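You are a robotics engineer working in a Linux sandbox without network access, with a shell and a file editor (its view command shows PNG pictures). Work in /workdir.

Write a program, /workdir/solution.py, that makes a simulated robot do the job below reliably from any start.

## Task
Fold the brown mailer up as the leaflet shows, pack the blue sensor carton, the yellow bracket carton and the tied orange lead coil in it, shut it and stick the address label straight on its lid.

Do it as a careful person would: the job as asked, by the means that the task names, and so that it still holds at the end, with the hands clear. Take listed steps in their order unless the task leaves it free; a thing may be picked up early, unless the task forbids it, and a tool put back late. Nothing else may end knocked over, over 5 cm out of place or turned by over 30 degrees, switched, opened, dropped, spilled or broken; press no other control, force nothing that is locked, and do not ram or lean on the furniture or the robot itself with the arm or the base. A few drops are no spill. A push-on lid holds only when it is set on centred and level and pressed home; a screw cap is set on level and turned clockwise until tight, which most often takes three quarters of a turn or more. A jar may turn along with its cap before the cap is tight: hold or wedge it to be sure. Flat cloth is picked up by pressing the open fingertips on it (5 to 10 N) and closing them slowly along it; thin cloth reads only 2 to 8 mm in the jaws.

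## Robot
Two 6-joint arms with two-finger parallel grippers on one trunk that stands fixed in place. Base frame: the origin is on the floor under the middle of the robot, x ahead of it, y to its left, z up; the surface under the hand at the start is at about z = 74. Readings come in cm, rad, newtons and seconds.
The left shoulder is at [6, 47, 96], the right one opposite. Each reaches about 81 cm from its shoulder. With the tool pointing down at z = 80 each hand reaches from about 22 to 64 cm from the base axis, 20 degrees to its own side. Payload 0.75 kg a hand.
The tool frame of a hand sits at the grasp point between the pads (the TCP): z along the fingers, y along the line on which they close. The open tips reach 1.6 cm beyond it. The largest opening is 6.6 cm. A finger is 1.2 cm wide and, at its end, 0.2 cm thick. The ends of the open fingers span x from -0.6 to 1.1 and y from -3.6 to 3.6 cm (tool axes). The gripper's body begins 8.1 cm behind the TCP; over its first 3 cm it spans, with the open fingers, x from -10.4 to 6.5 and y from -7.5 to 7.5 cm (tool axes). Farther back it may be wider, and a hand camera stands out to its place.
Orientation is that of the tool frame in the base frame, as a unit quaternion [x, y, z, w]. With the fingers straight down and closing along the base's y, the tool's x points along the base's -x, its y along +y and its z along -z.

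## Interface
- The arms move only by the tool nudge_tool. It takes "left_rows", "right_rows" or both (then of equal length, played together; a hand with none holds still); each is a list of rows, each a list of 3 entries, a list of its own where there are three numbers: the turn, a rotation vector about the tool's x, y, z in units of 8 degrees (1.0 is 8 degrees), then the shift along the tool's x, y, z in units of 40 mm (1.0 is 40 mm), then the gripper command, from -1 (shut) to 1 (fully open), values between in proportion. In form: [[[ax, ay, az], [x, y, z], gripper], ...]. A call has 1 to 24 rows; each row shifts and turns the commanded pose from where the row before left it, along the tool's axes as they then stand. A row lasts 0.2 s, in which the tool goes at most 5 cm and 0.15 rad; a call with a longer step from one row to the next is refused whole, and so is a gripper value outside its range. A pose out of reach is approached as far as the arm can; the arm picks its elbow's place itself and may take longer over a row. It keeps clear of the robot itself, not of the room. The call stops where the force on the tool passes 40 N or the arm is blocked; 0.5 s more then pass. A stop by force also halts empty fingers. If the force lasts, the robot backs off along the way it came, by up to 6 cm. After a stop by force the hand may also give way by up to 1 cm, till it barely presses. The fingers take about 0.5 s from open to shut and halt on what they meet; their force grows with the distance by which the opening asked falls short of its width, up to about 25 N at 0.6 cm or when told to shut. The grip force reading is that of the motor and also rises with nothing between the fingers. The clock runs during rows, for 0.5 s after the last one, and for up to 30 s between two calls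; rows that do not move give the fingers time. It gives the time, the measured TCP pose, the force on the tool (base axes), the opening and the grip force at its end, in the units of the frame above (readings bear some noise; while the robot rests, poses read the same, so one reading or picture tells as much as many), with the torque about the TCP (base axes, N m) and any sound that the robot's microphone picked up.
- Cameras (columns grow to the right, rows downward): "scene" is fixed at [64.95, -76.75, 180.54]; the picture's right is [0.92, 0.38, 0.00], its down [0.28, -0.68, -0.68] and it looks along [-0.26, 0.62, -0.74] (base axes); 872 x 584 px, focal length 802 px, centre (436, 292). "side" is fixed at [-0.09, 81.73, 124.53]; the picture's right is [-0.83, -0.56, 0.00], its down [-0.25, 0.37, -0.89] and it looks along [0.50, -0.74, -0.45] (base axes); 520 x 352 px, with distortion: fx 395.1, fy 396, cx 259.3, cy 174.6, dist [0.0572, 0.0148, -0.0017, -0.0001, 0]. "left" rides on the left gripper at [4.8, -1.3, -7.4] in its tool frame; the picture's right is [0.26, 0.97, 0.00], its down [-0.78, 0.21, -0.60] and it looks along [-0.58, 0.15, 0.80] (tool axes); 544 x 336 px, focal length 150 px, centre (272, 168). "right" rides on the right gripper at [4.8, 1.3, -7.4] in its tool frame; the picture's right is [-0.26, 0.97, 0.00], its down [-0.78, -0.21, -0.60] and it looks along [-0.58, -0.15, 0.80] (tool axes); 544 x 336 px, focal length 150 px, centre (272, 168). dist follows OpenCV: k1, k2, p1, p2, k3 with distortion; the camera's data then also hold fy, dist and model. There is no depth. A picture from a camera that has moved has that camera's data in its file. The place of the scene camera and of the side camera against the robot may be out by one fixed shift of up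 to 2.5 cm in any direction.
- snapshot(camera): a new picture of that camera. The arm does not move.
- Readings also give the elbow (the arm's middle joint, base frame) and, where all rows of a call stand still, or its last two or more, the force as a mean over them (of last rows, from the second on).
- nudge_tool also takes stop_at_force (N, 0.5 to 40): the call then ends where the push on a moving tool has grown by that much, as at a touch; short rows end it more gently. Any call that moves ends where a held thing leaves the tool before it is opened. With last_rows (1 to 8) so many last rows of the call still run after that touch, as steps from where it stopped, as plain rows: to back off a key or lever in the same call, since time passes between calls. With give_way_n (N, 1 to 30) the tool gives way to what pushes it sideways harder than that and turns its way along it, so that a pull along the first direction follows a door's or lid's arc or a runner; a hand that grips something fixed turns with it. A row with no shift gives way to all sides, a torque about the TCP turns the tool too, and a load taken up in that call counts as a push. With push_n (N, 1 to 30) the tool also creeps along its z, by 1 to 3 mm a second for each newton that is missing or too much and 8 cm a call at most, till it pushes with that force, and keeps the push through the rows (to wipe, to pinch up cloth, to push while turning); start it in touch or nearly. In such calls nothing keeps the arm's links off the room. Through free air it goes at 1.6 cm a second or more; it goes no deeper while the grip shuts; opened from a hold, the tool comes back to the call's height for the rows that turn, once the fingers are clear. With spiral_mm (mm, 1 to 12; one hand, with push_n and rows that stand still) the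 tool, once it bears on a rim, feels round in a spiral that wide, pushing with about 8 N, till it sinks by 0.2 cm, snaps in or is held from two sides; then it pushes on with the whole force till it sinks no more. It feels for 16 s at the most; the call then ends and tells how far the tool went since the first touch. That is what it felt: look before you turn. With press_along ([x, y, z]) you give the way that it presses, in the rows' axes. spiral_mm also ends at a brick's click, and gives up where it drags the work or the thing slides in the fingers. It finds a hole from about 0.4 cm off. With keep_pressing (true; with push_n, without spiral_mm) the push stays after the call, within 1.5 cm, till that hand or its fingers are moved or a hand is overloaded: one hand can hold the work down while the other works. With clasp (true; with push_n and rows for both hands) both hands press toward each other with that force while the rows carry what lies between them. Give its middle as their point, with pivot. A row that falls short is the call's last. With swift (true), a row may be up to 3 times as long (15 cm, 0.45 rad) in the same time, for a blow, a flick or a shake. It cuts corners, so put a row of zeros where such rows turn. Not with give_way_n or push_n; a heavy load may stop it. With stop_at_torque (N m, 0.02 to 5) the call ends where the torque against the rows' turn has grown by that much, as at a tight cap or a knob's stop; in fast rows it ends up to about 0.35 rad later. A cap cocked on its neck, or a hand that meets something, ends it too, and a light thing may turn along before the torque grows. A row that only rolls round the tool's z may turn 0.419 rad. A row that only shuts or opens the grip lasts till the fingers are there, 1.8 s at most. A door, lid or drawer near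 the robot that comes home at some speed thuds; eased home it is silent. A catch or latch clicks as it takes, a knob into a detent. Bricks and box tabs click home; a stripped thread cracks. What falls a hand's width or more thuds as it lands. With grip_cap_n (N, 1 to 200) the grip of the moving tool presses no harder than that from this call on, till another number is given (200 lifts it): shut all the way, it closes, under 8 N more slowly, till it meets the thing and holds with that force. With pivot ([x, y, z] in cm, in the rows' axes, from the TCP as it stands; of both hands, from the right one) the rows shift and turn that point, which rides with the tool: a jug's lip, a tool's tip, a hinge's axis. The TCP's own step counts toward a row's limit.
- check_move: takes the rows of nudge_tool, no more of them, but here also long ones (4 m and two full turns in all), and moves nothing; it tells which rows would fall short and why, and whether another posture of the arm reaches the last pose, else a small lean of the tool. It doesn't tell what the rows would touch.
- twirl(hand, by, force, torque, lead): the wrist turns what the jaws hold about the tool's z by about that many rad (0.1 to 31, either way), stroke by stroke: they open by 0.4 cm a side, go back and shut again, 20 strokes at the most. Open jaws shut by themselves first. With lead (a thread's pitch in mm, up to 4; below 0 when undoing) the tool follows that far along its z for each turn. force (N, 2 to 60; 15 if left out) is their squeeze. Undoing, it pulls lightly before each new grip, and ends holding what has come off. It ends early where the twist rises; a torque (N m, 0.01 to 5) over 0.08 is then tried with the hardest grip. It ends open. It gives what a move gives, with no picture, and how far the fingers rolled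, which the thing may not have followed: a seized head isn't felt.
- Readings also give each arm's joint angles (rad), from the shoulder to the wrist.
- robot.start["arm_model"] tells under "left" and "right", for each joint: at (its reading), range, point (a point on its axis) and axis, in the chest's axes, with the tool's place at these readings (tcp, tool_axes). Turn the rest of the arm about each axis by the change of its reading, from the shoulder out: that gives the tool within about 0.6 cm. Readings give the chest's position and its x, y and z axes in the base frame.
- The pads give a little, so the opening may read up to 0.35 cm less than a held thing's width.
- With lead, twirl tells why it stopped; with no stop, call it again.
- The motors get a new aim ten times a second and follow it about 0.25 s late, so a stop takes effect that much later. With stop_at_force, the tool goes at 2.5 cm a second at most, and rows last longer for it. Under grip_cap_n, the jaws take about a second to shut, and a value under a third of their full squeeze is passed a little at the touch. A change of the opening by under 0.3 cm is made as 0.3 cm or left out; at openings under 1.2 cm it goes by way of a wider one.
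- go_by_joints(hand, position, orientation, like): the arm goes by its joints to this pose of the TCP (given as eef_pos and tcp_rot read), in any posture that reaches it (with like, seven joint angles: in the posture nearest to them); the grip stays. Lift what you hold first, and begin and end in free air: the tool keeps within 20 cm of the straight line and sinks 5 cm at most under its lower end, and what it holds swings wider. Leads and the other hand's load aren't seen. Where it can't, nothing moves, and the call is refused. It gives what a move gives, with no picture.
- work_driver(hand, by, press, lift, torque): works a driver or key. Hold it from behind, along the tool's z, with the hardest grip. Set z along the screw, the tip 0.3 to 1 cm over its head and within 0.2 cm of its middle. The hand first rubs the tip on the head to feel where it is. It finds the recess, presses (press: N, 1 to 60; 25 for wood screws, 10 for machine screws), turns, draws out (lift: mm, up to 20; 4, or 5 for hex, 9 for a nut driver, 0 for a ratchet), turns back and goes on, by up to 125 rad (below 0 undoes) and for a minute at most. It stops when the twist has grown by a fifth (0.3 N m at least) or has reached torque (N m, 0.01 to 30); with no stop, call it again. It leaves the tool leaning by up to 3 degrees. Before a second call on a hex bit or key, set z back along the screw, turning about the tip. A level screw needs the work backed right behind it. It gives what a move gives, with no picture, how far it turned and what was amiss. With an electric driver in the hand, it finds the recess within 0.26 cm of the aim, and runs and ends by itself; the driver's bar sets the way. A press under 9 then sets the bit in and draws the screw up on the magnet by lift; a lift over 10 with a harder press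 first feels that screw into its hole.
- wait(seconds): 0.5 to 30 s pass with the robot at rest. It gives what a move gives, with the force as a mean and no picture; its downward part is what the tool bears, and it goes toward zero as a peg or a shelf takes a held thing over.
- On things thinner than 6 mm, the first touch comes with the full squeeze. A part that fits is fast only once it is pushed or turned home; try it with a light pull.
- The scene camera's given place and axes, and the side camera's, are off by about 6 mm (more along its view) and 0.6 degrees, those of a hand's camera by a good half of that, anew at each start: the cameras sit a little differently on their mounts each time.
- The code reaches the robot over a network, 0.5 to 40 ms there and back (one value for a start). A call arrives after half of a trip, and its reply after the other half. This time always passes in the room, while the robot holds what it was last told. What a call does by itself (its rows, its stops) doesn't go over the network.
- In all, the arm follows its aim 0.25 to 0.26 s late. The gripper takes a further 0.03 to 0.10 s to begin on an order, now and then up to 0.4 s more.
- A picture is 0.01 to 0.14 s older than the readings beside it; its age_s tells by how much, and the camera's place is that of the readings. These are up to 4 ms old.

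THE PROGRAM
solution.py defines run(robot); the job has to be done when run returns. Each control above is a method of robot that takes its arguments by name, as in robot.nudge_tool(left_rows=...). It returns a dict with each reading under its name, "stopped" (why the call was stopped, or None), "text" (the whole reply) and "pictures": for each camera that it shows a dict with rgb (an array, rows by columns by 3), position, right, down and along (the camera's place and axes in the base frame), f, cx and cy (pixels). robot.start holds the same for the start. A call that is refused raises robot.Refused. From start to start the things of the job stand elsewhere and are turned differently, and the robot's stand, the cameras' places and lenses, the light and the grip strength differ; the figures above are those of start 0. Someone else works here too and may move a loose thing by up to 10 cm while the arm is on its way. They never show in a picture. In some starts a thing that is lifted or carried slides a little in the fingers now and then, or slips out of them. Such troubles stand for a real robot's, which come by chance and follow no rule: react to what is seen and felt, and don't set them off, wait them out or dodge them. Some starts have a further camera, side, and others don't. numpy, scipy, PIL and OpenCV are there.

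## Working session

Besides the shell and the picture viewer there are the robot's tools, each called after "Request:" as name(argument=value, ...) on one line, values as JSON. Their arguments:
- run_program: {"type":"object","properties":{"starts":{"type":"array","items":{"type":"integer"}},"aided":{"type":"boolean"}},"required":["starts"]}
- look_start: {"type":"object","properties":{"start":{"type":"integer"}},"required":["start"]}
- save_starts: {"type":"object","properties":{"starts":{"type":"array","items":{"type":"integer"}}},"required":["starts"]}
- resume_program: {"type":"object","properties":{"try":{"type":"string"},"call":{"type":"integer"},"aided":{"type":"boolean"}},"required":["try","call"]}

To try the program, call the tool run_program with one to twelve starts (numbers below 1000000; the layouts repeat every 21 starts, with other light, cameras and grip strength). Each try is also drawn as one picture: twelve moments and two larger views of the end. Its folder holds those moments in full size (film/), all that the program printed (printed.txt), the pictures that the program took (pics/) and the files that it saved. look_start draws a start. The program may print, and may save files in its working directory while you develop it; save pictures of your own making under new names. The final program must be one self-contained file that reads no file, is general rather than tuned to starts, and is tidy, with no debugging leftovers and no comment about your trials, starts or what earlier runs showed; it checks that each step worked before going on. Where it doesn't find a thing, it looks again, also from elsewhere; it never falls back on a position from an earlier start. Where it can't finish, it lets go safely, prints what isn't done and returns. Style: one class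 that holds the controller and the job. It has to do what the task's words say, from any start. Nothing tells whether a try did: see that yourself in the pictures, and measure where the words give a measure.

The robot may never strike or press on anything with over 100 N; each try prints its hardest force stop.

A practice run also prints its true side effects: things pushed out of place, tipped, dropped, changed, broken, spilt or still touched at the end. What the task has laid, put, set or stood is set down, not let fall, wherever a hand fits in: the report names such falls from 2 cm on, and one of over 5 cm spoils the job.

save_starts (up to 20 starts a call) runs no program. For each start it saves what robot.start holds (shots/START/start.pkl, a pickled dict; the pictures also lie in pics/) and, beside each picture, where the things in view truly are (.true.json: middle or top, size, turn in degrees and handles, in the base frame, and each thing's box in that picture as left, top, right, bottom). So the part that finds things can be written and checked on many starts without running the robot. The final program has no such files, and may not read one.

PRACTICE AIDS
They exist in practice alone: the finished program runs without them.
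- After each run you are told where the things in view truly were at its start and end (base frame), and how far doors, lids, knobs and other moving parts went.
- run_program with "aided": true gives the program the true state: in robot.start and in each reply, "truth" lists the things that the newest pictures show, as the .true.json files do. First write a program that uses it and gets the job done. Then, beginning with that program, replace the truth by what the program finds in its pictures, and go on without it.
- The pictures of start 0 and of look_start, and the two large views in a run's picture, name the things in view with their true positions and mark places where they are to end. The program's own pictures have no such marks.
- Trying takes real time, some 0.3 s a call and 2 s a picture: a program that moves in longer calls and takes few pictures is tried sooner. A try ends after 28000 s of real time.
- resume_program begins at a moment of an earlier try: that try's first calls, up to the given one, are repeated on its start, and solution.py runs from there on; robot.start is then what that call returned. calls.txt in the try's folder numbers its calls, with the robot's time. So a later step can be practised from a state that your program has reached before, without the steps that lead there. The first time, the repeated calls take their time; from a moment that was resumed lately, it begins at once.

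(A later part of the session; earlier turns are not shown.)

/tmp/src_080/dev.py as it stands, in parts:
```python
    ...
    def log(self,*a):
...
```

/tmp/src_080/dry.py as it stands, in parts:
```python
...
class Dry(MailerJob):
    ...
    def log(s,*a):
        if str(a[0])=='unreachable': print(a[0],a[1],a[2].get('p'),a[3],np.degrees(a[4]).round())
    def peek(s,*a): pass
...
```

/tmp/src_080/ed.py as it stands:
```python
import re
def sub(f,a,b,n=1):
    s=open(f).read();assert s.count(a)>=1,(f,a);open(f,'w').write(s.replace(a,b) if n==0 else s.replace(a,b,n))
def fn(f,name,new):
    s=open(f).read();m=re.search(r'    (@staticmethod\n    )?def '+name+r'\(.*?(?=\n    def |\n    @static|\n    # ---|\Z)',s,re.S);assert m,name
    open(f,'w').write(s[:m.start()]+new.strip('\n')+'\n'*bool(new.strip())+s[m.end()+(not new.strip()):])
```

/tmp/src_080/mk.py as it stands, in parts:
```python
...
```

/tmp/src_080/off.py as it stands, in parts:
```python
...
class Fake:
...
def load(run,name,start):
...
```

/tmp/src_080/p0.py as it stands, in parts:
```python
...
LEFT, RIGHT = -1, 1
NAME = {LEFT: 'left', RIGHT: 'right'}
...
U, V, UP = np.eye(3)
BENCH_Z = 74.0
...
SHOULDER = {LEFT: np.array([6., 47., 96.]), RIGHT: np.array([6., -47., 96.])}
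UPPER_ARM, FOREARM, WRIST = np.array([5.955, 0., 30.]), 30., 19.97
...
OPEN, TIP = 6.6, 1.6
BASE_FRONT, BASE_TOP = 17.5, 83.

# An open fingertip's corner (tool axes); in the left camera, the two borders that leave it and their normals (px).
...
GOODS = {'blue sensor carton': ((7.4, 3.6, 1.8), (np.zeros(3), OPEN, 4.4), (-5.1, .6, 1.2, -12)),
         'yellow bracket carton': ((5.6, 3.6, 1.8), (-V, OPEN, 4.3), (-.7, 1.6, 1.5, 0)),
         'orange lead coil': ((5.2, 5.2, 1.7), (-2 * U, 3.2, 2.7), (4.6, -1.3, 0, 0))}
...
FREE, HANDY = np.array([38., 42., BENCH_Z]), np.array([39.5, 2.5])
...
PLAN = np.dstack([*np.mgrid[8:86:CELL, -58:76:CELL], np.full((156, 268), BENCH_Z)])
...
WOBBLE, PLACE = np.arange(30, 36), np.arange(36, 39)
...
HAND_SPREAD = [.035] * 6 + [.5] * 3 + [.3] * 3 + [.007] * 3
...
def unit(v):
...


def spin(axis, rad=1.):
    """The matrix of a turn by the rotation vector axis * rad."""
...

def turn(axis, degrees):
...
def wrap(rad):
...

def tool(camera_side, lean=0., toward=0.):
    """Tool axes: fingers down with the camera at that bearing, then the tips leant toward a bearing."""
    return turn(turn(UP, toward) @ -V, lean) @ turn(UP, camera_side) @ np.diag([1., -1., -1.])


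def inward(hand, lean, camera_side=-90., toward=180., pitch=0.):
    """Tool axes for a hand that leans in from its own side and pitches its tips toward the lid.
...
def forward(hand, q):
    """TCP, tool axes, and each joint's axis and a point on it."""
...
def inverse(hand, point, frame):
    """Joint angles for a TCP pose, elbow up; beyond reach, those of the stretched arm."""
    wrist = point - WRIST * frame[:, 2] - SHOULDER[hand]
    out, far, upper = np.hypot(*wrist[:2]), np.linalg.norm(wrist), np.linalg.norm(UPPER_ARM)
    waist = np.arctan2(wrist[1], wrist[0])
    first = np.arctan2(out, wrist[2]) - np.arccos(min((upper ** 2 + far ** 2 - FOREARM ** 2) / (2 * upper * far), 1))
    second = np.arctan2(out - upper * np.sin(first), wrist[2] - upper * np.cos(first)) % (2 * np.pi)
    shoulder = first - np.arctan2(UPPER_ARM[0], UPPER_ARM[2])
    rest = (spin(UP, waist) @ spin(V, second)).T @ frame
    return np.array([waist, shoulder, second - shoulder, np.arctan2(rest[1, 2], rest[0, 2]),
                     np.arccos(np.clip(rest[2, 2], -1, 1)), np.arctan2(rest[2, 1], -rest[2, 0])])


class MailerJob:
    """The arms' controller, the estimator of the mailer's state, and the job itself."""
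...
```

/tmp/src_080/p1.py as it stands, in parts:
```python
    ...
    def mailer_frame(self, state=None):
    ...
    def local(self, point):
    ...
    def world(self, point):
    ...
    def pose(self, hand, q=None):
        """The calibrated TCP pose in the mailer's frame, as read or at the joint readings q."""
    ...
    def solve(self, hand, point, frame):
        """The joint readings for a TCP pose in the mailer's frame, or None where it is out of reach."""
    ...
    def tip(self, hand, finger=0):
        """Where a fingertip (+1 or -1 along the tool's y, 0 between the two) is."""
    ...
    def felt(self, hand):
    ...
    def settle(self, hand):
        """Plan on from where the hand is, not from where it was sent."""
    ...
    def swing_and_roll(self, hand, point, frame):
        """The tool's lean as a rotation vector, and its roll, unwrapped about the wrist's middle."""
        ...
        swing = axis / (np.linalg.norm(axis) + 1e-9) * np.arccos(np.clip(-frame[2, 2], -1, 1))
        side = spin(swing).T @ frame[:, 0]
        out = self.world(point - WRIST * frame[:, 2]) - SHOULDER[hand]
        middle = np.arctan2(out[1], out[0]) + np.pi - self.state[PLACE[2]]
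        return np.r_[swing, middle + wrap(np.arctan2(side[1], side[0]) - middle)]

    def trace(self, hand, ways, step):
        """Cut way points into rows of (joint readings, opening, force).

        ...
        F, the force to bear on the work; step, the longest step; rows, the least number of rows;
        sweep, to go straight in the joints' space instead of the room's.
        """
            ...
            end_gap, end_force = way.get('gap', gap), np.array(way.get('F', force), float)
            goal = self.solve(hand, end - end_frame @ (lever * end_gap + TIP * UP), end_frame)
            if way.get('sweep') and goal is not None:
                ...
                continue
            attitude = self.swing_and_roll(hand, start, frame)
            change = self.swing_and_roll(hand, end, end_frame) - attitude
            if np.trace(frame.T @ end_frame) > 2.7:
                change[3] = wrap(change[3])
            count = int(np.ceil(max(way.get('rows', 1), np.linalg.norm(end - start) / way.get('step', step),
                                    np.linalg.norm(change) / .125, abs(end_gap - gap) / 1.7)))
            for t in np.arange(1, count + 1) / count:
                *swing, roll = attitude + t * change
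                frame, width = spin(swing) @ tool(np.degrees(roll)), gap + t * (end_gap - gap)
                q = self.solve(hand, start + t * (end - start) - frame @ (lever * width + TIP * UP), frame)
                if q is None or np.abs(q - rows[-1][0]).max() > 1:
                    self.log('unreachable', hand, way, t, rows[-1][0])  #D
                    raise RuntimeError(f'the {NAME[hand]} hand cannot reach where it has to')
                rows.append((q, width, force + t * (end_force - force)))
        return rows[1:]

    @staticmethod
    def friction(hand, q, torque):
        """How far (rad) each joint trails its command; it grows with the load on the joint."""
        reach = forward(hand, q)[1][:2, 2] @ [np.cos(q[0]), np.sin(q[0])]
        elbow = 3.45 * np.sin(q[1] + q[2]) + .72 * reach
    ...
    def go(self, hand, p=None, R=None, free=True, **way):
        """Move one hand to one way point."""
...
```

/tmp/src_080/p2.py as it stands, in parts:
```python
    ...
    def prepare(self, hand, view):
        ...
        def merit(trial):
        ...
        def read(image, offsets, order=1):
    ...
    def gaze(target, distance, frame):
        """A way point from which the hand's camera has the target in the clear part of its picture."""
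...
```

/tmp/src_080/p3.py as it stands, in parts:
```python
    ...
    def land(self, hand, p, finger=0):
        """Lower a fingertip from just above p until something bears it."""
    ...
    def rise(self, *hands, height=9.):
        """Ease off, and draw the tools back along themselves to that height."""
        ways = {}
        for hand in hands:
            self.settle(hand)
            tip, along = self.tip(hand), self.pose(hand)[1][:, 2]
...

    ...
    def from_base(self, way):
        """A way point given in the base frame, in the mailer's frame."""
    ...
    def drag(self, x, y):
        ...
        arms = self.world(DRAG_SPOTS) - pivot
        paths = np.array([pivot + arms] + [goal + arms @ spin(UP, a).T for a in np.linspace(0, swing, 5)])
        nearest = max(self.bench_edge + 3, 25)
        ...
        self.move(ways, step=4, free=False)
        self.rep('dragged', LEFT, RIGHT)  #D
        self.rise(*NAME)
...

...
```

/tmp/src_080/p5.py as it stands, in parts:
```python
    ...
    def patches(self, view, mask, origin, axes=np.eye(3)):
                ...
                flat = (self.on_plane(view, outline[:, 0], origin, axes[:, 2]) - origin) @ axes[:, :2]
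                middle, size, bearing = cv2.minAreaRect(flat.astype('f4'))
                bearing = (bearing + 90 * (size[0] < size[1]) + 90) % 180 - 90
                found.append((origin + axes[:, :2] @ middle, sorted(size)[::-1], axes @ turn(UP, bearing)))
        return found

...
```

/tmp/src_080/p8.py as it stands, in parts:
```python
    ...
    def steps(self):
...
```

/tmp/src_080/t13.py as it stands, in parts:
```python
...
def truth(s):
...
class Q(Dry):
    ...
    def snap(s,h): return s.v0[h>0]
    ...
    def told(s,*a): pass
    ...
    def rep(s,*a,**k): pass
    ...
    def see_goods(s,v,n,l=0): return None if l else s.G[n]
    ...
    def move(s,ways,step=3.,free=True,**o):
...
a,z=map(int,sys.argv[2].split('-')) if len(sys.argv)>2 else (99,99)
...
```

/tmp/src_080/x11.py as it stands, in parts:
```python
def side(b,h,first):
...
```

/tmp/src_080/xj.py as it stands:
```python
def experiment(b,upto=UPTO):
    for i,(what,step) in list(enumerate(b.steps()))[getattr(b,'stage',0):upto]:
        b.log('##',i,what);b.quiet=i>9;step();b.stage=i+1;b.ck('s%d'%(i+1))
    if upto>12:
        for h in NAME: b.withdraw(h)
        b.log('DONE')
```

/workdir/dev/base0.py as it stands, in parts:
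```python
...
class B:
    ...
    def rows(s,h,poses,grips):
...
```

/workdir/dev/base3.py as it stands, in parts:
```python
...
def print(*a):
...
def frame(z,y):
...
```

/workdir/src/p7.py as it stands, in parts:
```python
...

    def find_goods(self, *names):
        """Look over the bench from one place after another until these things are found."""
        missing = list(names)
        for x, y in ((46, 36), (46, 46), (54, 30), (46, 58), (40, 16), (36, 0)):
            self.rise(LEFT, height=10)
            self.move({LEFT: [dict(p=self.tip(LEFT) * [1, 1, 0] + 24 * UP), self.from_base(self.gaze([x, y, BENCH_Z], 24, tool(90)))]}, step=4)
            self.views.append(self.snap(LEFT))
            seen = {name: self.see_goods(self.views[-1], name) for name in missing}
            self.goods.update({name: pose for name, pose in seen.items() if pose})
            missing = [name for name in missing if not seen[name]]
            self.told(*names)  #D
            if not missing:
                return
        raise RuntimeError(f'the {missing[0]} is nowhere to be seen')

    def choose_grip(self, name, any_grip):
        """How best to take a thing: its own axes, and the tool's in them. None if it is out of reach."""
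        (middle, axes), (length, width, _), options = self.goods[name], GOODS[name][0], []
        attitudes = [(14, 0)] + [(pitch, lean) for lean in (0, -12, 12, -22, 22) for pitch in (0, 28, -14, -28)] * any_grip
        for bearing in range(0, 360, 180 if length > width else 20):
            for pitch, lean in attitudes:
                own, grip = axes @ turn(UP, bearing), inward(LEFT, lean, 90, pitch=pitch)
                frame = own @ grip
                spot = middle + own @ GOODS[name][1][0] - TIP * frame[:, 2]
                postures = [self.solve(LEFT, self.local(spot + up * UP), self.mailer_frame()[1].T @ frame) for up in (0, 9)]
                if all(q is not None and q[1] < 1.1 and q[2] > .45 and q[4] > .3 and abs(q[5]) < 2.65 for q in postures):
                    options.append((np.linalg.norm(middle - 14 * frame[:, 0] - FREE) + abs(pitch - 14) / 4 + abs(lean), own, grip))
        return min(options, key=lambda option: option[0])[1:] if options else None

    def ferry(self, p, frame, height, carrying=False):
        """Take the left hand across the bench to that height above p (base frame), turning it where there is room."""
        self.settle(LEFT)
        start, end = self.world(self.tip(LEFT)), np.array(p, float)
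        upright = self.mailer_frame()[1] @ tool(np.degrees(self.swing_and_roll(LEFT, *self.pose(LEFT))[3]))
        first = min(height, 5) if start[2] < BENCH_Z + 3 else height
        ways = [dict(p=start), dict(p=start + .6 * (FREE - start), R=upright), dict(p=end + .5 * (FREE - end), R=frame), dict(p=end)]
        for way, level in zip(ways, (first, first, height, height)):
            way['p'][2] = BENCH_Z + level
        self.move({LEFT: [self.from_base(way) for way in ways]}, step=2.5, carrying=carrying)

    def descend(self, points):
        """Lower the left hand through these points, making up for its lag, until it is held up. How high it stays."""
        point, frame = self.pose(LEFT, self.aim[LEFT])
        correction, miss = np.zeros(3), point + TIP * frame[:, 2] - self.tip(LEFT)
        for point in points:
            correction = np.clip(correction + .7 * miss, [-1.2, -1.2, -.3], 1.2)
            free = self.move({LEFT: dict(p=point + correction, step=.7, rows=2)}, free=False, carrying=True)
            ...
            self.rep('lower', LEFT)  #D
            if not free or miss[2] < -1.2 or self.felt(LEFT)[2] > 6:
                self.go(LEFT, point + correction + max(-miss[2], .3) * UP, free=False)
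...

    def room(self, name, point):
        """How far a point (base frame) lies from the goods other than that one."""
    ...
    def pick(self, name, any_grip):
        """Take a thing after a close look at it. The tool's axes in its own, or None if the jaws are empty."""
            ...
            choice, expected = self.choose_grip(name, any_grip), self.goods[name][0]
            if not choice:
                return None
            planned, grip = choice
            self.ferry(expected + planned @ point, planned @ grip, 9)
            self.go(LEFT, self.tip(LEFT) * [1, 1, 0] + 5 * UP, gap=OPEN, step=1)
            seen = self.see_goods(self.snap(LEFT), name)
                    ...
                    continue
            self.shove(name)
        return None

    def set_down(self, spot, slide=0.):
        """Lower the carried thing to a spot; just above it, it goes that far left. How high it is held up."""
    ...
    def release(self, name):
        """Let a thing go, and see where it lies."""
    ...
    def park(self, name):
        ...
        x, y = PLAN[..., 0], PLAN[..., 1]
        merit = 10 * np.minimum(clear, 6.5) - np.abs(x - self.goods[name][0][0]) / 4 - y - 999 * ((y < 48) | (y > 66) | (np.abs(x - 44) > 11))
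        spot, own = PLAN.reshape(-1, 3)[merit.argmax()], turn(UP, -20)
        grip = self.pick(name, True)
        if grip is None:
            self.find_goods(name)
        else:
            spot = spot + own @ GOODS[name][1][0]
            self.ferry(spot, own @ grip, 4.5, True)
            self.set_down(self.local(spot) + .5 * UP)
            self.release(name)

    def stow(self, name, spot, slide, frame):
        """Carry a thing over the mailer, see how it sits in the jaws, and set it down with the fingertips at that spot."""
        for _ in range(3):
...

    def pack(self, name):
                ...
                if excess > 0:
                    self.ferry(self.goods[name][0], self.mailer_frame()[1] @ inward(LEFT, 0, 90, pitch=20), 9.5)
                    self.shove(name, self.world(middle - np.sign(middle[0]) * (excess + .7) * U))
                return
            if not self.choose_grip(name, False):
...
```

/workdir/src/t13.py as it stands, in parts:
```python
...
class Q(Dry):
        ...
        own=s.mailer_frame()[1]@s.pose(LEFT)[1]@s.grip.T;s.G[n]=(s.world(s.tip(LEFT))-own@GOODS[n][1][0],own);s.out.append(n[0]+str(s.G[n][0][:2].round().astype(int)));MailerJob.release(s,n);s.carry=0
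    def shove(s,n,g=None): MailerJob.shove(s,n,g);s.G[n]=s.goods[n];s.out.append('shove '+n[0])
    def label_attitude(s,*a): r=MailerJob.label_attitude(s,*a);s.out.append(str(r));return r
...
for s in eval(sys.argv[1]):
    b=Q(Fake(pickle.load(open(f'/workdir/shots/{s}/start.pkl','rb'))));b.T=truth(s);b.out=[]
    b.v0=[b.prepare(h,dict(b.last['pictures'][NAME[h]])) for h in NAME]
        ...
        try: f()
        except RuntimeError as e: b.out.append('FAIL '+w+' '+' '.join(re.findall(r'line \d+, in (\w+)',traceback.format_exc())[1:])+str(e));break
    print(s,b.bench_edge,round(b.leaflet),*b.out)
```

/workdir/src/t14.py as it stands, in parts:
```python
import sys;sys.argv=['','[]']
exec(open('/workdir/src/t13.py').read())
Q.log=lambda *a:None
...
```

View /workdir/v/s.png

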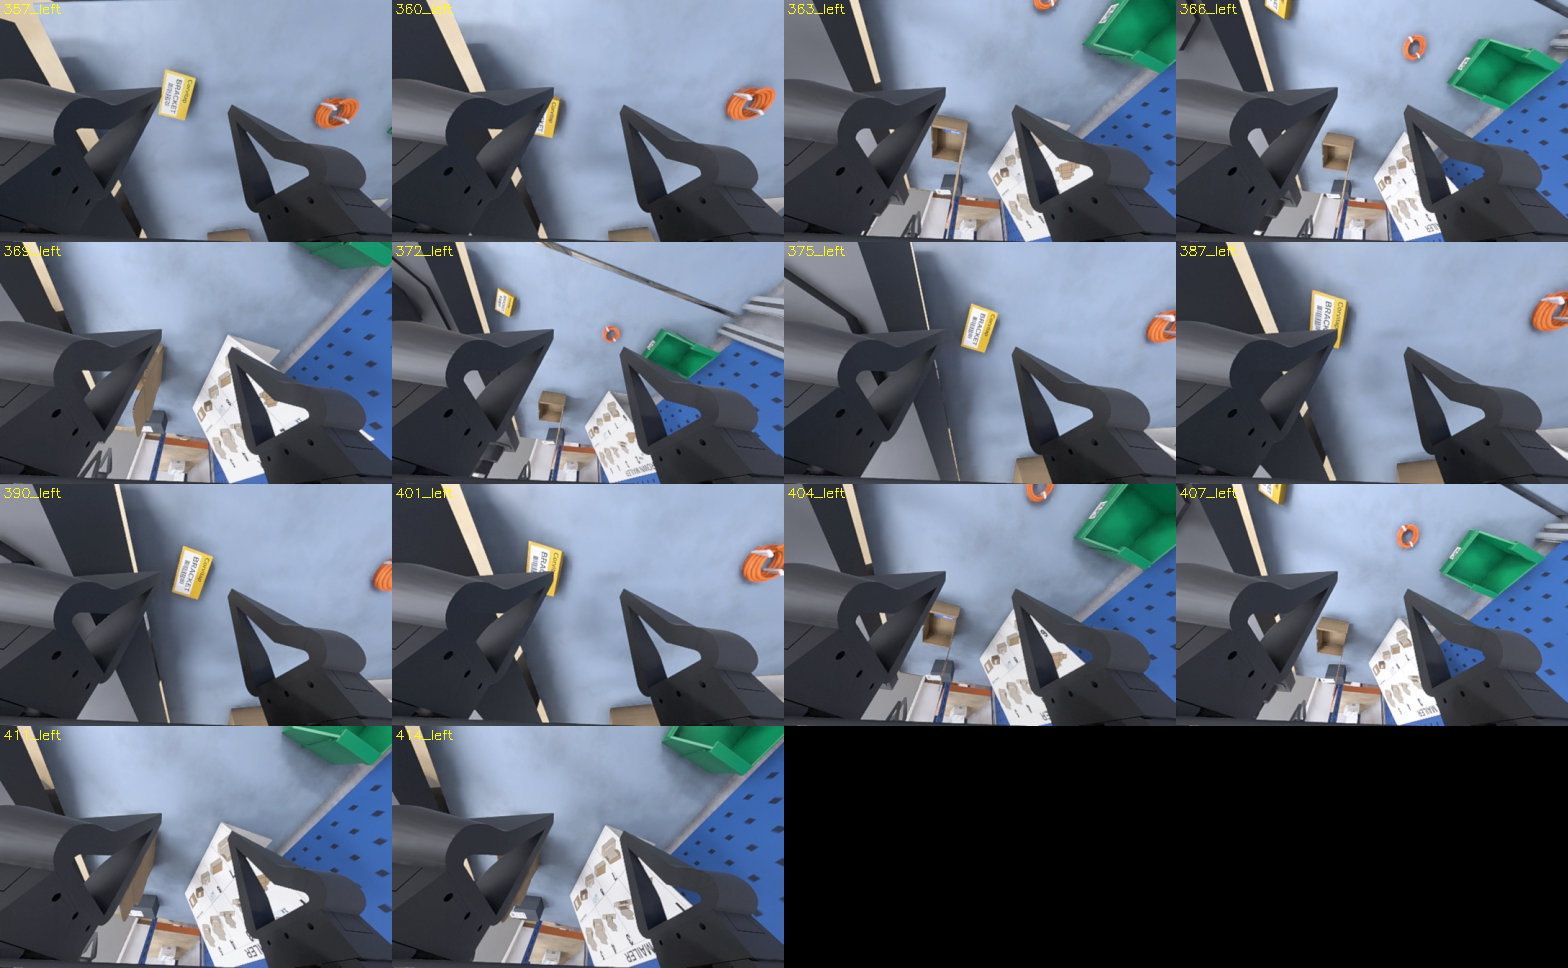

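```bash
cd /workdir/src; cat > /tmp/e1.py <<'EOF'
exec(open('/workdir/src/ed.py').read())
fn('p7.py','find_goods','''
    def find_goods(self, *names):
        """Look over the bench from one place after another, first where these things were last, until they are found."""
        missing = list(names)
        last = [np.clip(self.goods[name][0][:2] + [0, ahead], (34, 8), (50, 64)) for name in names if name in self.goods for ahead in (6, 14)]
        self.ferry(FREE, tool(90), 10)
        self.go(LEFT, self.local(FREE + 24 * UP), gap=OPEN)
        for x, y in last + [(46, 36), (46, 46), (51, 30), (46, 58), (34, 50), (40, 16), (36, 0)]:
            self.move({LEFT: self.from_base(self.gaze([x, y, BENCH_Z], 24, tool(90)))}, step=4)
            self.views.append(self.snap(LEFT))
            seen = {name: self.see_goods(self.views[-1], name) for name in missing}
            self.goods.update({name: pose for name, pose in seen.items() if pose})
            missing = [name for name in missing if not seen[name]]
            self.told(*names)  #D
            if not missing:
                return
        raise RuntimeError(f'the {missing[0]} is nowhere to be seen')

    def within_reach(self, tip, frame):
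        """Whether the left hand can come down on a point in that attitude (base frame), clear of the trunk."""
        for up in (9, 0):
            q = self.solve(LEFT, self.local(tip + up * UP - TIP * frame[:, 2]), self.mailer_frame()[1].T @ frame)
            if q is None or q[1] > 1.1 or q[2] < .45 or q[4] < .3 or abs(q[5]) > 2.65:
                return False
        point, axes = forward(LEFT, q)[:2]
        return all((point + axes @ part)[0] > BASE_FRONT + margin for part, margin in HAND_BULK)
''')
fn('p7.py','choose_grip','''
    def choose_grip(self, name, any_grip):
        """How best to take a thing: its own axes, and the tool's in them. None if it is out of reach."""
        (middle, axes), (length, width, _), options = self.goods[name], GOODS[name][0], []
        attitudes = [(14, 0)] + [(pitch, lean) for lean in (0, -12, 12, -20, 20) for pitch in (0, 14, 28, -14, -28)] * any_grip
        for bearing in range(0, 360, 180 if length > width else 20):
            for pitch, lean in attitudes:
                own, grip = axes @ turn(UP, bearing), inward(LEFT, lean, 90, pitch=pitch)
                if self.within_reach(middle + own @ GOODS[name][1][0], own @ grip):
                    options.append((np.linalg.norm(middle - 14 * own @ grip[:, 0] - FREE) + abs(pitch - 14) / 4 + abs(lean), own, grip))
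        return min(options, key=lambda option: option[0])[1:] if options else None
''')
fn('p7.py','shove','''
    def shove(self, name, goal, frame):
        """Drag a carton by its top, or the coil by its hole, to that place with the closed fingertips (base frame)."""
        (middle, axes), (length, width, height) = self.goods[name], GOODS[name][0]
        top, way = self.local(middle) + height / 2 * UP, (goal - middle) @ self.mailer_frame()[1]
        self.ferry(middle, frame, 9)
        self.move({LEFT: [dict(p=top + 5 * UP, gap=0), dict(p=top + .7 * UP, step=1)]})
        if length > width:
            self.land(LEFT, top)
            self.move({LEFT: [dict(F=-5 * UP, rows=2), dict(p=self.tip(LEFT) + way, step=.5)]}, free=False)
        else:
            self.move({LEFT: [dict(p=top - .8 * UP), dict(p=top - .8 * UP + way + .8 * unit(way))]}, step=.5, free=False)
        self.rise(LEFT)
        self.log('shoved', name, middle, goal)  #D
        self.goods[name] = goal, axes

    def make_room(self, name):
        """Shove a thing to where it is farther from the others and easier to reach."""
        middle = self.goods[name][0]
        goal = max((middle + 5 * turn(UP, bearing) @ U for bearing in range(0, 360, 20)),
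                   key=lambda end: min(self.room(name, end), 8) - np.linalg.norm(end - FREE) / 5)
        out = np.degrees(np.arctan2(*(middle - SHOULDER[LEFT])[1::-1]))
        for lean in (0, -15, 15, -30, 30, 45, -45, 55):
            if self.within_reach(middle, tool(out + 180, lean, out)):
                return self.shove(name, goal, tool(out + 180, lean, out))
        raise RuntimeError(f'the {name} is out of reach')
''')
sub('p7.py','''            if not choice:
                return None
            planned''','''            if not choice:
                if any_grip:
                    self.make_room(name)
                return None
            planned''')
sub('p7.py',"            self.shove(name)\n        return None","            self.make_room(name)\n        return None")
sub('p7.py','''                    self.ferry(self.goods[name][0], self.mailer_frame()[1] @ inward(LEFT, 0, 90, pitch=20), 9.5)
                    self.shove(name, self.world(middle - np.sign(middle[0]) * (excess + .7) * U))
''','''                    goal = self.world(middle - np.sign(middle[0]) * (excess + .7) * U)
                    self.shove(name, goal, self.mailer_frame()[1] @ inward(LEFT, 0, 90, pitch=20))
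''')
sub('p7.py',"self.felt(LEFT)[2] > 6","self.felt(LEFT)[2] > 8")
sub('p7.py',"np.abs(x - self.goods[name][0][0]) / 4 - y","np.abs(x - np.clip(self.goods[name][0][0], 39, 50)) / 2 - y")
sub('p0.py',"BASE_FRONT, BASE_TOP = 17.5, 83.\n","""
# The trunk's plate, and two points of the gripper (tool axes) with how far they must stay ahead of it.
BASE_FRONT, BASE_TOP = 17.5, 83.
HAND_BULK = ((-9 * UP, 8.5), (-9 * U - 11.5 * UP, 2.5))
""")
s=open('p3.py').read();a=s.index("        ways = {}\n        for hand in NAME:\n            path = paths");b=s.index("        self.rep('dragged'")
s=s[:a]+'''        for starts, ends in zip(paths, paths[1:]):
            legs = {hand: (starts[i] + self.tip(hand)[2] * UP, ends[i] - starts[i]) for hand, i in chosen.items()}
            length = max(np.linalg.norm(way) for _, way in legs.values())
            ways = {hand: self.from_base(dict(p=start + way, F=-7 * UP + 2.5 * unit(way + 1e-6) - hand * V, rows=1 + int(length / 1.5)))
                    for hand, (start, way) in legs.items()}
            if length > .1 and not self.move({hand: [dict(F=way['F']), way] for hand, way in ways.items()}, free=False):
                break
'''+s[b:]
s=s.replace("paths = np.array([pivot + arms] + [goal","paths = np.array([pivot + arms, (pivot + goal) / 2 + arms] + [goal")
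open('p3.py','w').write(s)
sub('t13.py',"def shove(s,n,g=None): MailerJob.shove(s,n,g);","def shove(s,n,g,f): MailerJob.shove(s,n,g,f);")
EOF
python3 /tmp/e1.py; python3 mk.py xj.py; python3 t13.py "range(21)" 2>&1 | cut -c1-200
```

```text
0 21.0 62 o[43 48] drag drag drag b[40  8] y[41  3] o[38 -2] (55, 0)
1 19.5 64 b[41 48] o[52 48] y[44 58] drag b[40  8] y[41  3] o[38 -2] (55, 15)
2 17.5 64 y[39 49] b[41 60] o[33 66] drag b[40  8] y[41  3] o[38 -2] (37, 0)
unreachable -1 [24.68 34.22  4.5 ] 1.0 [  -7.   18.  121.   -8.   37. -164.]
3 21.5 63 FAIL move the goods aside park ferry move tracethe left hand cannot reach where it has to
4 19.5 66 o[42 48] b[33 54] y[42 58] drag drag b[40  8] y[41  3] o[38 -2] (31, 15)
5 26.5 72 y[44 48] o[33 48] drag drag b[40  8] y[41  3] o[38 -2] (55, 15)
6 19.0 68 o[39 48] b[43 58] y[33 56] drag b[40  8] y[41  3] o[38 -2] (43, 15)
7 22.5 68 b[45 48] y[35 48] o[47 58] drag b[40  8] y[41  3] o[38 -2] (55, 0)
8 27.5 72 b[39 48] y[39 58] o[47 48] drag drag drag b[40  8] y[41  3] o[38 -2] (55, 8)
9 21.5 64 o[39 48] y[46 56] b[34 57] drag b[40  8] y[41  3] o[38 -2] (55, 0)
10 20.0 66 y[42 48] o[44 58] drag drag drag b[40  8] y[41  3] o[38 -2] (28, -8)
11 22.0 73 y[45 52] o[34 48] drag drag b[40  8] y[41  3] o[38 -2] (55, 0)
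unreachable -1 [-46.23  -2.51   4.5 ] 1.0 [-24.  21. 115.   4.  41. 166.]
12 27.0 76 b[39 48] FAIL move the goods aside park ferry move tracethe left hand cannot reach where it has to
13 17.5 63 y[39 48] b[44 57] drag b[40  8] y[41  3] o[38 -2] (55, -8)
14 18.4 68 o[41 48] y[44 58] drag b[40  8] y[41  3] o[38 -2] (55, 15)
15 18.5 59 b[33 48] y[54 48] drag b[40  8] y[41  3] o[38 -2] (46, 0)
16 21.5 71 o[40 48] y[41 59] b[33 66] drag drag b[40  8] y[41  3] o[38 -2] (55, 0)
17 22.5 67 y[45 48] o[34 48] drag b[40  8] y[41  3] o[38 -2] (55, 8)
unreachable -1 [ -0.35 -27.6    4.5 ] 0.8 [-29.  21. 116.   9.  39. 164.]
18 20.0 67 o[44 48] y[33 48] FAIL move the goods aside park ferry move tracethe left hand cannot reach where it has to
19 28.0 73 b[40 48] y[43 59] o[33 55] drag drag drag b[40  8] y[41  3] o[38 -2] (55, 0)
20 22.8 66 b[39 48] y[49 48] drag b[40  8] y[41  3] o[38 -2] (34, 8)
```

```bash
cd /workdir/src; cat > /tmp/e1.py <<'EOF'
exec(open('/workdir/src/ed.py').read())
fn('p7.py','ferry','''
    def ferry(self, p, frame, height, carrying=False):
        """Take the left hand across the bench to that height above p (base frame), turning it where there is room."""
        def inland(point, attitude, part):
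            middle = point + part * (FREE - point)
            roll = np.clip(wrap(bearing(attitude[:, 0]) - bearing(SHOULDER[LEFT] - point)), -2.3, 2.3)
            upright = tool(np.degrees(bearing(SHOULDER[LEFT] - middle) + roll))
            return dict(p=middle, R=attitude if self.within_reach(middle, attitude) else upright)

        self.settle(LEFT)
        start, end = self.world(self.tip(LEFT)), np.array(p, float)
        ways = [dict(p=start), inland(start, self.mailer_frame()[1] @ self.pose(LEFT)[1], .6), inland(end, frame, .5), dict(p=end, R=frame)]
        first = min(height, 5) if start[2] < BENCH_Z + 3 else height
        for way, level in zip(ways, (first, first, height, height)):
            way['p'][2] = BENCH_Z + level
        self.move({LEFT: [self.from_base(way) for way in ways]}, step=2.5, carrying=carrying)
''')
sub('p0.py','''def tool(camera_side''','''def bearing(v):
    return np.arctan2(v[1], v[0])


def tool(camera_side''')
sub('p7.py',"for bearing in range(0, 360, 180 if length > width else 20):","for way_round in range(0, 360, 180 if length > width else 20):")
sub('p7.py',"axes @ turn(UP, bearing), inward","axes @ turn(UP, way_round), inward")
sub('p7.py',"turn(UP, bearing) @ U for bearing in range","turn(UP, angle) @ U for angle in range")
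sub('p7.py',"np.degrees(np.arctan2(*(middle - SHOULDER[LEFT])[1::-1]))","np.degrees(bearing(middle - SHOULDER[LEFT]))")
sub('p5.py',"""middle, size, bearing = cv2.minAreaRect(flat.astype('f4'))
                bearing = (bearing + 90""","""middle, size, angle = cv2.minAreaRect(flat.astype('f4'))
                angle = (angle + 90""")
sub('p5.py',"axes @ turn(UP, bearing)))","axes @ turn(UP, angle)))")
sub('p0.py',"np.arctan2(wrist[1], wrist[0])","bearing(wrist)")
sub('p1.py','''        side = spin(swing).T @ frame[:, 0]
        out = self.world(point - WRIST * frame[:, 2]) - SHOULDER[hand]
        middle = np.arctan2(out[1], out[0]) + np.pi - self.state[PLACE[2]]
        return np.r_[swing, middle + wrap(np.arctan2(side[1], side[0]) - middle)]
''','''        middle = bearing(self.world(point - WRIST * frame[:, 2]) - SHOULDER[hand]) + np.pi - self.state[PLACE[2]]
        return np.r_[swing, middle + wrap(bearing(spin(swing).T @ frame[:, 0]) - middle)]
''')
s=open('p1.py').read();a=s.index("            goal = self.solve(hand, end - end_frame");b=s.index("        return rows[1:]")
s=s[:a]+'''            attitude = self.swing_and_roll(hand, start, frame)
            change = self.swing_and_roll(hand, end, end_frame) - attitude
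            if np.trace(frame.T @ end_frame) > 2.7:
                change[3] = wrap(change[3])
            count = int(np.ceil(max(way.get('rows', 1), np.linalg.norm(end - start) / way.get('step', step),
                                    np.linalg.norm(change) / .125, abs(end_gap - gap) / 1.7)))
            path = []
            for t in np.arange(1, count + 1) / count:
                *swing, roll = attitude + t * change
                frame, width = spin(swing) @ tool(np.degrees(roll)), gap + t * (end_gap - gap)
                path.append(self.solve(hand, start + t * (end - start) - frame @ (lever * width + TIP * UP), frame))
            if path[-1] is None:
                self.log('unreachable', hand, way, t, rows[-1][0])  #D
                raise RuntimeError(f'the {NAME[hand]} hand cannot reach where it has to')
            if way.get('sweep') or any(p is None for p in path) or np.abs(np.diff([q] + path, axis=0)).max() > 1:
                if not way.get('sweep'): self.log('SWEPT', hand, way, q)  #D
                path = np.linspace(q, path[-1], 2 + int(np.abs((path[-1] - q) * [1.5, 1.5, 1.5, 1, 1, 1]).sum() / .18))[1:]
            rows += [(p, gap + t * (end_gap - gap), force + t * (end_force - force))
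                     for p, t in zip(path, np.arange(1, len(path) + 1) / len(path))]
'''+s[b:]
s=s.replace("sweep, to go straight in the joints' space instead of the room's.","sweep, to go straight in the joints' space instead of the room's, as is done where the straight way is barred.")
open('p1.py','w').write(s)
sub('dry.py',"        if str(a[0])=='unreachable'","        if str(a[0])=='SWEPT': s.out.append('SWEPT:'+sys._getframe(3).f_code.co_name)\n        if str(a[0])=='unreachable'")
EOF
python3 /tmp/e1.py; python3 mk.py xj.py; python3 t13.py "range(21)" 2>&1 | cut -c1-200
cat > t21.py <<'EOF'
# fuzz the goods' handling
import sys
src=open('/workdir/src/t13.py').read();exec(src[:src.index("a,z=map")])
rng=np.random.default_rng(int(sys.argv[1]));fails=0
for k in range(int(sys.argv[2])):
    s=int(rng.integers(21))
    b=Q(Fake(pickle.load(open(f'/workdir/shots/{s}/start.pkl','rb'))));b.T=truth(s);b.out=[]
    b.v0=[b.prepare(h,dict(b.last['pictures'][NAME[h]])) for h in NAME]
    b.state[:30]=rng.normal(size=30)*np.array(HAND_SPREAD*2)*.6
    b.G={n:(np.array(t['centre']),turn(UP,rng.uniform(-90,90))) for n in GOODS for k,t in b.T.items() if n in k}
    def kick():
        n=list(GOODS)[rng.integers(3)];m=b.G[n][0]
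        for _ in range(50):
            e=m+rng.uniform(5,10)*turn(UP,rng.uniform(0,360))@U
            if e[0]>b.bench_edge+3 and e[0]>21 and 18<e[1]<68 and np.linalg.norm((e-SHOULDER[LEFT])[:2])<72 and all(np.linalg.norm(e-g[0])>7 for o,g in b.G.items() if o!=n): b.G[n]=(e,b.G[n][1]);b.out.append('kick'+n[0]+str(e[:2].round()));return
    for i,(w,f) in enumerate(b.steps()):
        if i in(1,9): kick()
        try: f()
        except RuntimeError as e: b.out.append('FAIL '+w+' '+' '.join(re.findall(r'line \d+, in (\w+)',traceback.format_exc())[1:])+str(e));break
    if any('FAIL' in o or 'SWEPT' in o or 'shove' in o for o in b.out): print(s,*b.out)
EOF
nproc; for i in 1 2 3 4; do python3 t21.py $i 40 > /tmp/f$i.txt 2>&1 & done; wait; cat /tmp/f[1-4].txt | cut -c1-250
```

```text
0 21.0 62 o[42 48] drag drag drag b[40  8] y[41  3] o[38 -2] (55, 0)
1 19.5 64 b[41 48] o[52 48] y[44 58] drag b[40  8] y[41  3] o[38 -2] (55, 15)
2 17.5 64 y[39 49] b[41 60] o[33 66] drag b[40  8] y[41  3] o[38 -2] (37, 0)
3 21.5 63 b[44 48] y[34 48] o[46 58] drag drag b[40  8] y[41  3] o[38 -2] (43, 8)
4 19.5 66 o[42 48] b[33 54] y[42 59] drag drag b[40  8] y[41  3] o[38 -2] (31, 15)
5 26.5 72 y[44 48] o[34 48] drag drag b[40  8] y[41  3] o[38 -2] (55, 15)
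6 19.0 68 o[39 48] b[43 58] y[33 56] drag b[40  8] y[41  3] o[38 -2] (43, 15)
7 22.5 68 b[45 48] y[35 48] o[47 58] drag b[40  8] y[41  3] o[38 -2] (55, 0)
8 27.5 72 b[39 48] y[39 58] o[48 48] drag drag drag b[40  8] y[41  3] o[38 -2] (55, 8)
9 21.5 64 o[39 48] y[47 55] b[33 57] drag b[40  8] y[41  3] o[38 -2] (55, 0)
10 20.0 66 y[42 48] o[44 58] drag drag drag b[40  8] y[41  3] o[38 -2] (28, -8)
11 22.0 73 y[44 52] o[35 48] drag drag b[40  8] y[41  3] o[38 -2] (55, 0)
12 27.0 76 b[39 48] y[47 55] o[36 58] drag b[40  8] y[41  3] o[38 -2] (55, 8)
13 17.5 63 y[39 48] b[44 58] drag b[40  8] y[41  3] o[38 -2] (55, -8)
14 18.4 68 o[41 48] y[44 58] drag b[40  8] y[41  3] o[38 -2] (55, 15)
15 18.5 59 b[33 48] y[54 48] drag b[40  8] y[41  3] o[38 -2] (46, 0)
16 21.5 71 o[39 48] y[41 59] b[33 66] drag drag b[40  8] y[41  3] o[38 -2] (55, 0)
17 22.5 67 y[45 48] o[34 48] drag b[40  8] y[41  3] o[38 -2] (55, 8)
18 20.0 67 o[44 48] y[33 48] b[43 58] drag drag b[40  8] y[41  3] o[38 -2] (55, -8)
19 28.0 73 b[41 48] y[43 59] o[33 55] drag drag drag b[40  8] y[41  3] o[38 -2] (55, 0)
20 22.8 66 b[39 48] y[50 48] drag b[40  8] y[41  3] o[38 -2] (34, 8)
2
11 kicko[46. 26.] y[44 48] o[33 48] drag drag kickb[64. 34.] SWEPT:ferry b[48 59] b[40  8] y[41  3] o[38 -2] (55, 0)
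unreachable -1 [ -5.27 -51.06   4.5 ] 1.0 [  5.  19. 121.   2.  39. 123.]
18 kickb[48. 28.] o[42 48] y[33 55] FAIL move the goods aside park ferry move tracethe left hand cannot reach where it has to
6 kicky[56. 33.] o[39 48] b[42 58] SWEPT:ferry SWEPT:ferry y[33 65] drag kicky[29. 61.] b[40  8] y[41  3] o[38 -2] (43, 15)
16 kicko[65. 31.] o[38 48] SWEPT:ferry SWEPT:ferry y[41 58] b[33 66] drag drag kicko[35. 39.] b[40  8] y[41  3] o[38 -2] (55, 0)
19 kicky[73. 28.] b[42 48] shove y o[45 58] y[35 56] drag drag drag kickb[49. 52.] b[40  8] y[41  3] o[38 -2] (55, 0)
unreachable -1 [-55.55 -23.97   3.1 ] 1.0 [ 13.   6. 146.  24.  10. 103.]
9 kickb[37. 25.] o[39 48] y[43 58] FAIL move the goods aside park set_down descend move tracethe left hand cannot reach where it has to
unreachable -1 [ -9.79 -55.55   3.1 ] 1.0 [ 13.   2. 151.  29.  11.  93.]
16 kicko[62. 31.] o[40 48] y[43 58] FAIL move the goods aside park set_down descend move tracethe left hand cannot reach where it has to
12 kicky[52. 22.] b[39 48] shove y y[46 57] o[35 58] drag kickb[32. 49.] b[40  8] y[41  3] o[38 -2] (55, 8)
unreachable -1 [-61.6    4.25   1.1 ] 1.0 [ 22.  15. 135.  16.   9. 116.]
2 kicko[63. 27.] y[36 50] FAIL move the goods aside park set_down descend move tracethe left hand cannot reach where it has to
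7 kickb[76. 41.] FAIL move the goods aside park pick pick make_roomthe blue sensor carton is out of reach
19 kicky[72. 23.] b[41 48] FAIL move the goods aside park pick pick make_roomthe yellow bracket carton is out of reach
17 kicky[41. 31.] y[45 48] o[55 48] drag kicko[51. 40.] b[40  8] y[41  3] SWEPT:ferry o[38 -2] (55, 8)
unreachable -1 [-57.03 -26.39   3.1 ] 1.0 [ 19.   2. 147.  17.   9. 106.]
7 kickb[74. 41.] shove b y[39 48] o[47 56] FAIL move the goods aside park set_down descend move tracethe left hand cannot reach where it has to
20 kicko[69. 32.] b[39 48] y[50 48] drag kicko[74. 30.] b[40  8] y[41  3] FAIL pack the goods pack park pick pick make_roomthe orange lead coil is out of reach
```

```bash
cd /workdir/src; cat > /tmp/e1.py <<'EOF'
exec(open('/workdir/src/ed.py').read())
s=open('p7.py').read();a=s.index("        spot, own = PLAN.reshape");b=s.index("    def stow")
s=s[:a]+'''        grip = self.pick(name, True)
        if grip is None:
            return self.find_goods(name)
        choices = ((spot + own @ GOODS[name][1][0], own @ grip) for spot in PLAN.reshape(-1, 3)[np.argsort(-merit.ravel())]
                   for own in (turn(UP, angle) for angle in (-20, -50, 10, -80)))
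        spot, frame = next(choice for choice in choices if self.within_reach(*choice))
        self.ferry(spot, frame, 4.5, True)
        self.set_down(self.local(spot) + .5 * UP)
        self.release(name)

'''+s[b:]
s=s.replace("q[1] > 1.1 or","q[1] > 1.15 or")
open('p7.py','w').write(s)
sub('dry.py',"s.out.append('SWEPT:'+sys._getframe(3).f_code.co_name)","s.out.append('SWEPT:'+sys._getframe(3).f_code.co_name+str(np.degrees(a[3]).round())+str(np.degrees(s.solve(a[1],a[2]['p']-TIP*a[2].get('R',s.pose(a[1],a[3])[1])[:,2],a[2].get('R',s.pose(a[1],a[3])[1]))).round()))")
EOF
python3 /tmp/e1.py; python3 mk.py xj.py; for i in 1 2; do python3 t21.py $i 120 > /tmp/f$i.txt 2>&1 & done; wait; cat /tmp/f[1-2].txt | sed -E 's/ +/ /g; s/ b\[40 8\] y\[41 3\] o\[38 -2\]//' | cut -c1-250
```

```text
11 kicko[46. 26.] y[44 48] o[33 48] drag drag kickb[64. 34.] SWEPT:ferry[ 2. 25. 122. -66. 29. -107.][ -8. 17. 138. 87. 24. 15.] b[48 59] (55, 0)
7 kickb[74. 33.] FAIL move the goods aside park pick pick make_roomthe blue sensor carton is out of reach
19 kickb[77. 46.] y[40 48] o[42 59] drag drag drag kicko[36. 58.] FAIL pack the goods pack park pick pick make_roomthe blue sensor carton is out of reach
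10 kicko[48. 33.] SWEPT:ferry[ 4. 23. 129. -77. 24. -101.][-19. 18. 138. 80. 28. 13.] b[45 50] y[34 48] o[46 60] drag drag drag kickb[40. 53.] (28, -8)
19 kicky[73. 25.] b[40 48] FAIL move the goods aside park pick pick make_roomthe yellow bracket carton is out of reach
20 kicko[64. 42.] b[39 48] y[50 48] drag kicky[46. 54.] b[40 8] y[41 3] SWEPT:ferry[ -5. 24. 116. -11. 31. -147.][-47. 17. 116. 15. 41. 126.] o[38 -2] (34, 8)
6 kickb[45. 29.] shove o o[39 48] b[43 57] y[33 57] drag kickb[41. 63.] (43, 15)
18 kickb[35. 23.] o[44 48] y[33 48] b[42 58] drag drag kicko[48. 40.] b[40 8] y[41 3] SWEPT:ferry[ -6. 14. 127. -14. 27. -141.][-46. 15. 112. 14. 43. 127.] o[38 -2] (55, -8)
unreachable -1 [38.86 -0.01 1.8 ] 1.0 [-21. 59. 56. 1. 18. -0.]
19 kicky[72. 22.] b[39 48] FAIL move the goods aside park pick pick make_room shove shove move tracethe left hand cannot reach where it has to
7 kickb[75. 40.] FAIL move the goods aside park pick pick make_roomthe blue sensor carton is out of reach
14 kicko[47. 38.] shove o o[40 48] y[44 58] drag kicko[34. 49.] (55, 15)
4 kickb[32. 23.] o[42 48] shove b b[33 54] y[52 52] drag drag kicko[42. 42.] (31, 15)
19 kicky[69. 20.] b[39 48] FAIL move the goods aside park pick pick make_roomthe yellow bracket carton is out of reach
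```

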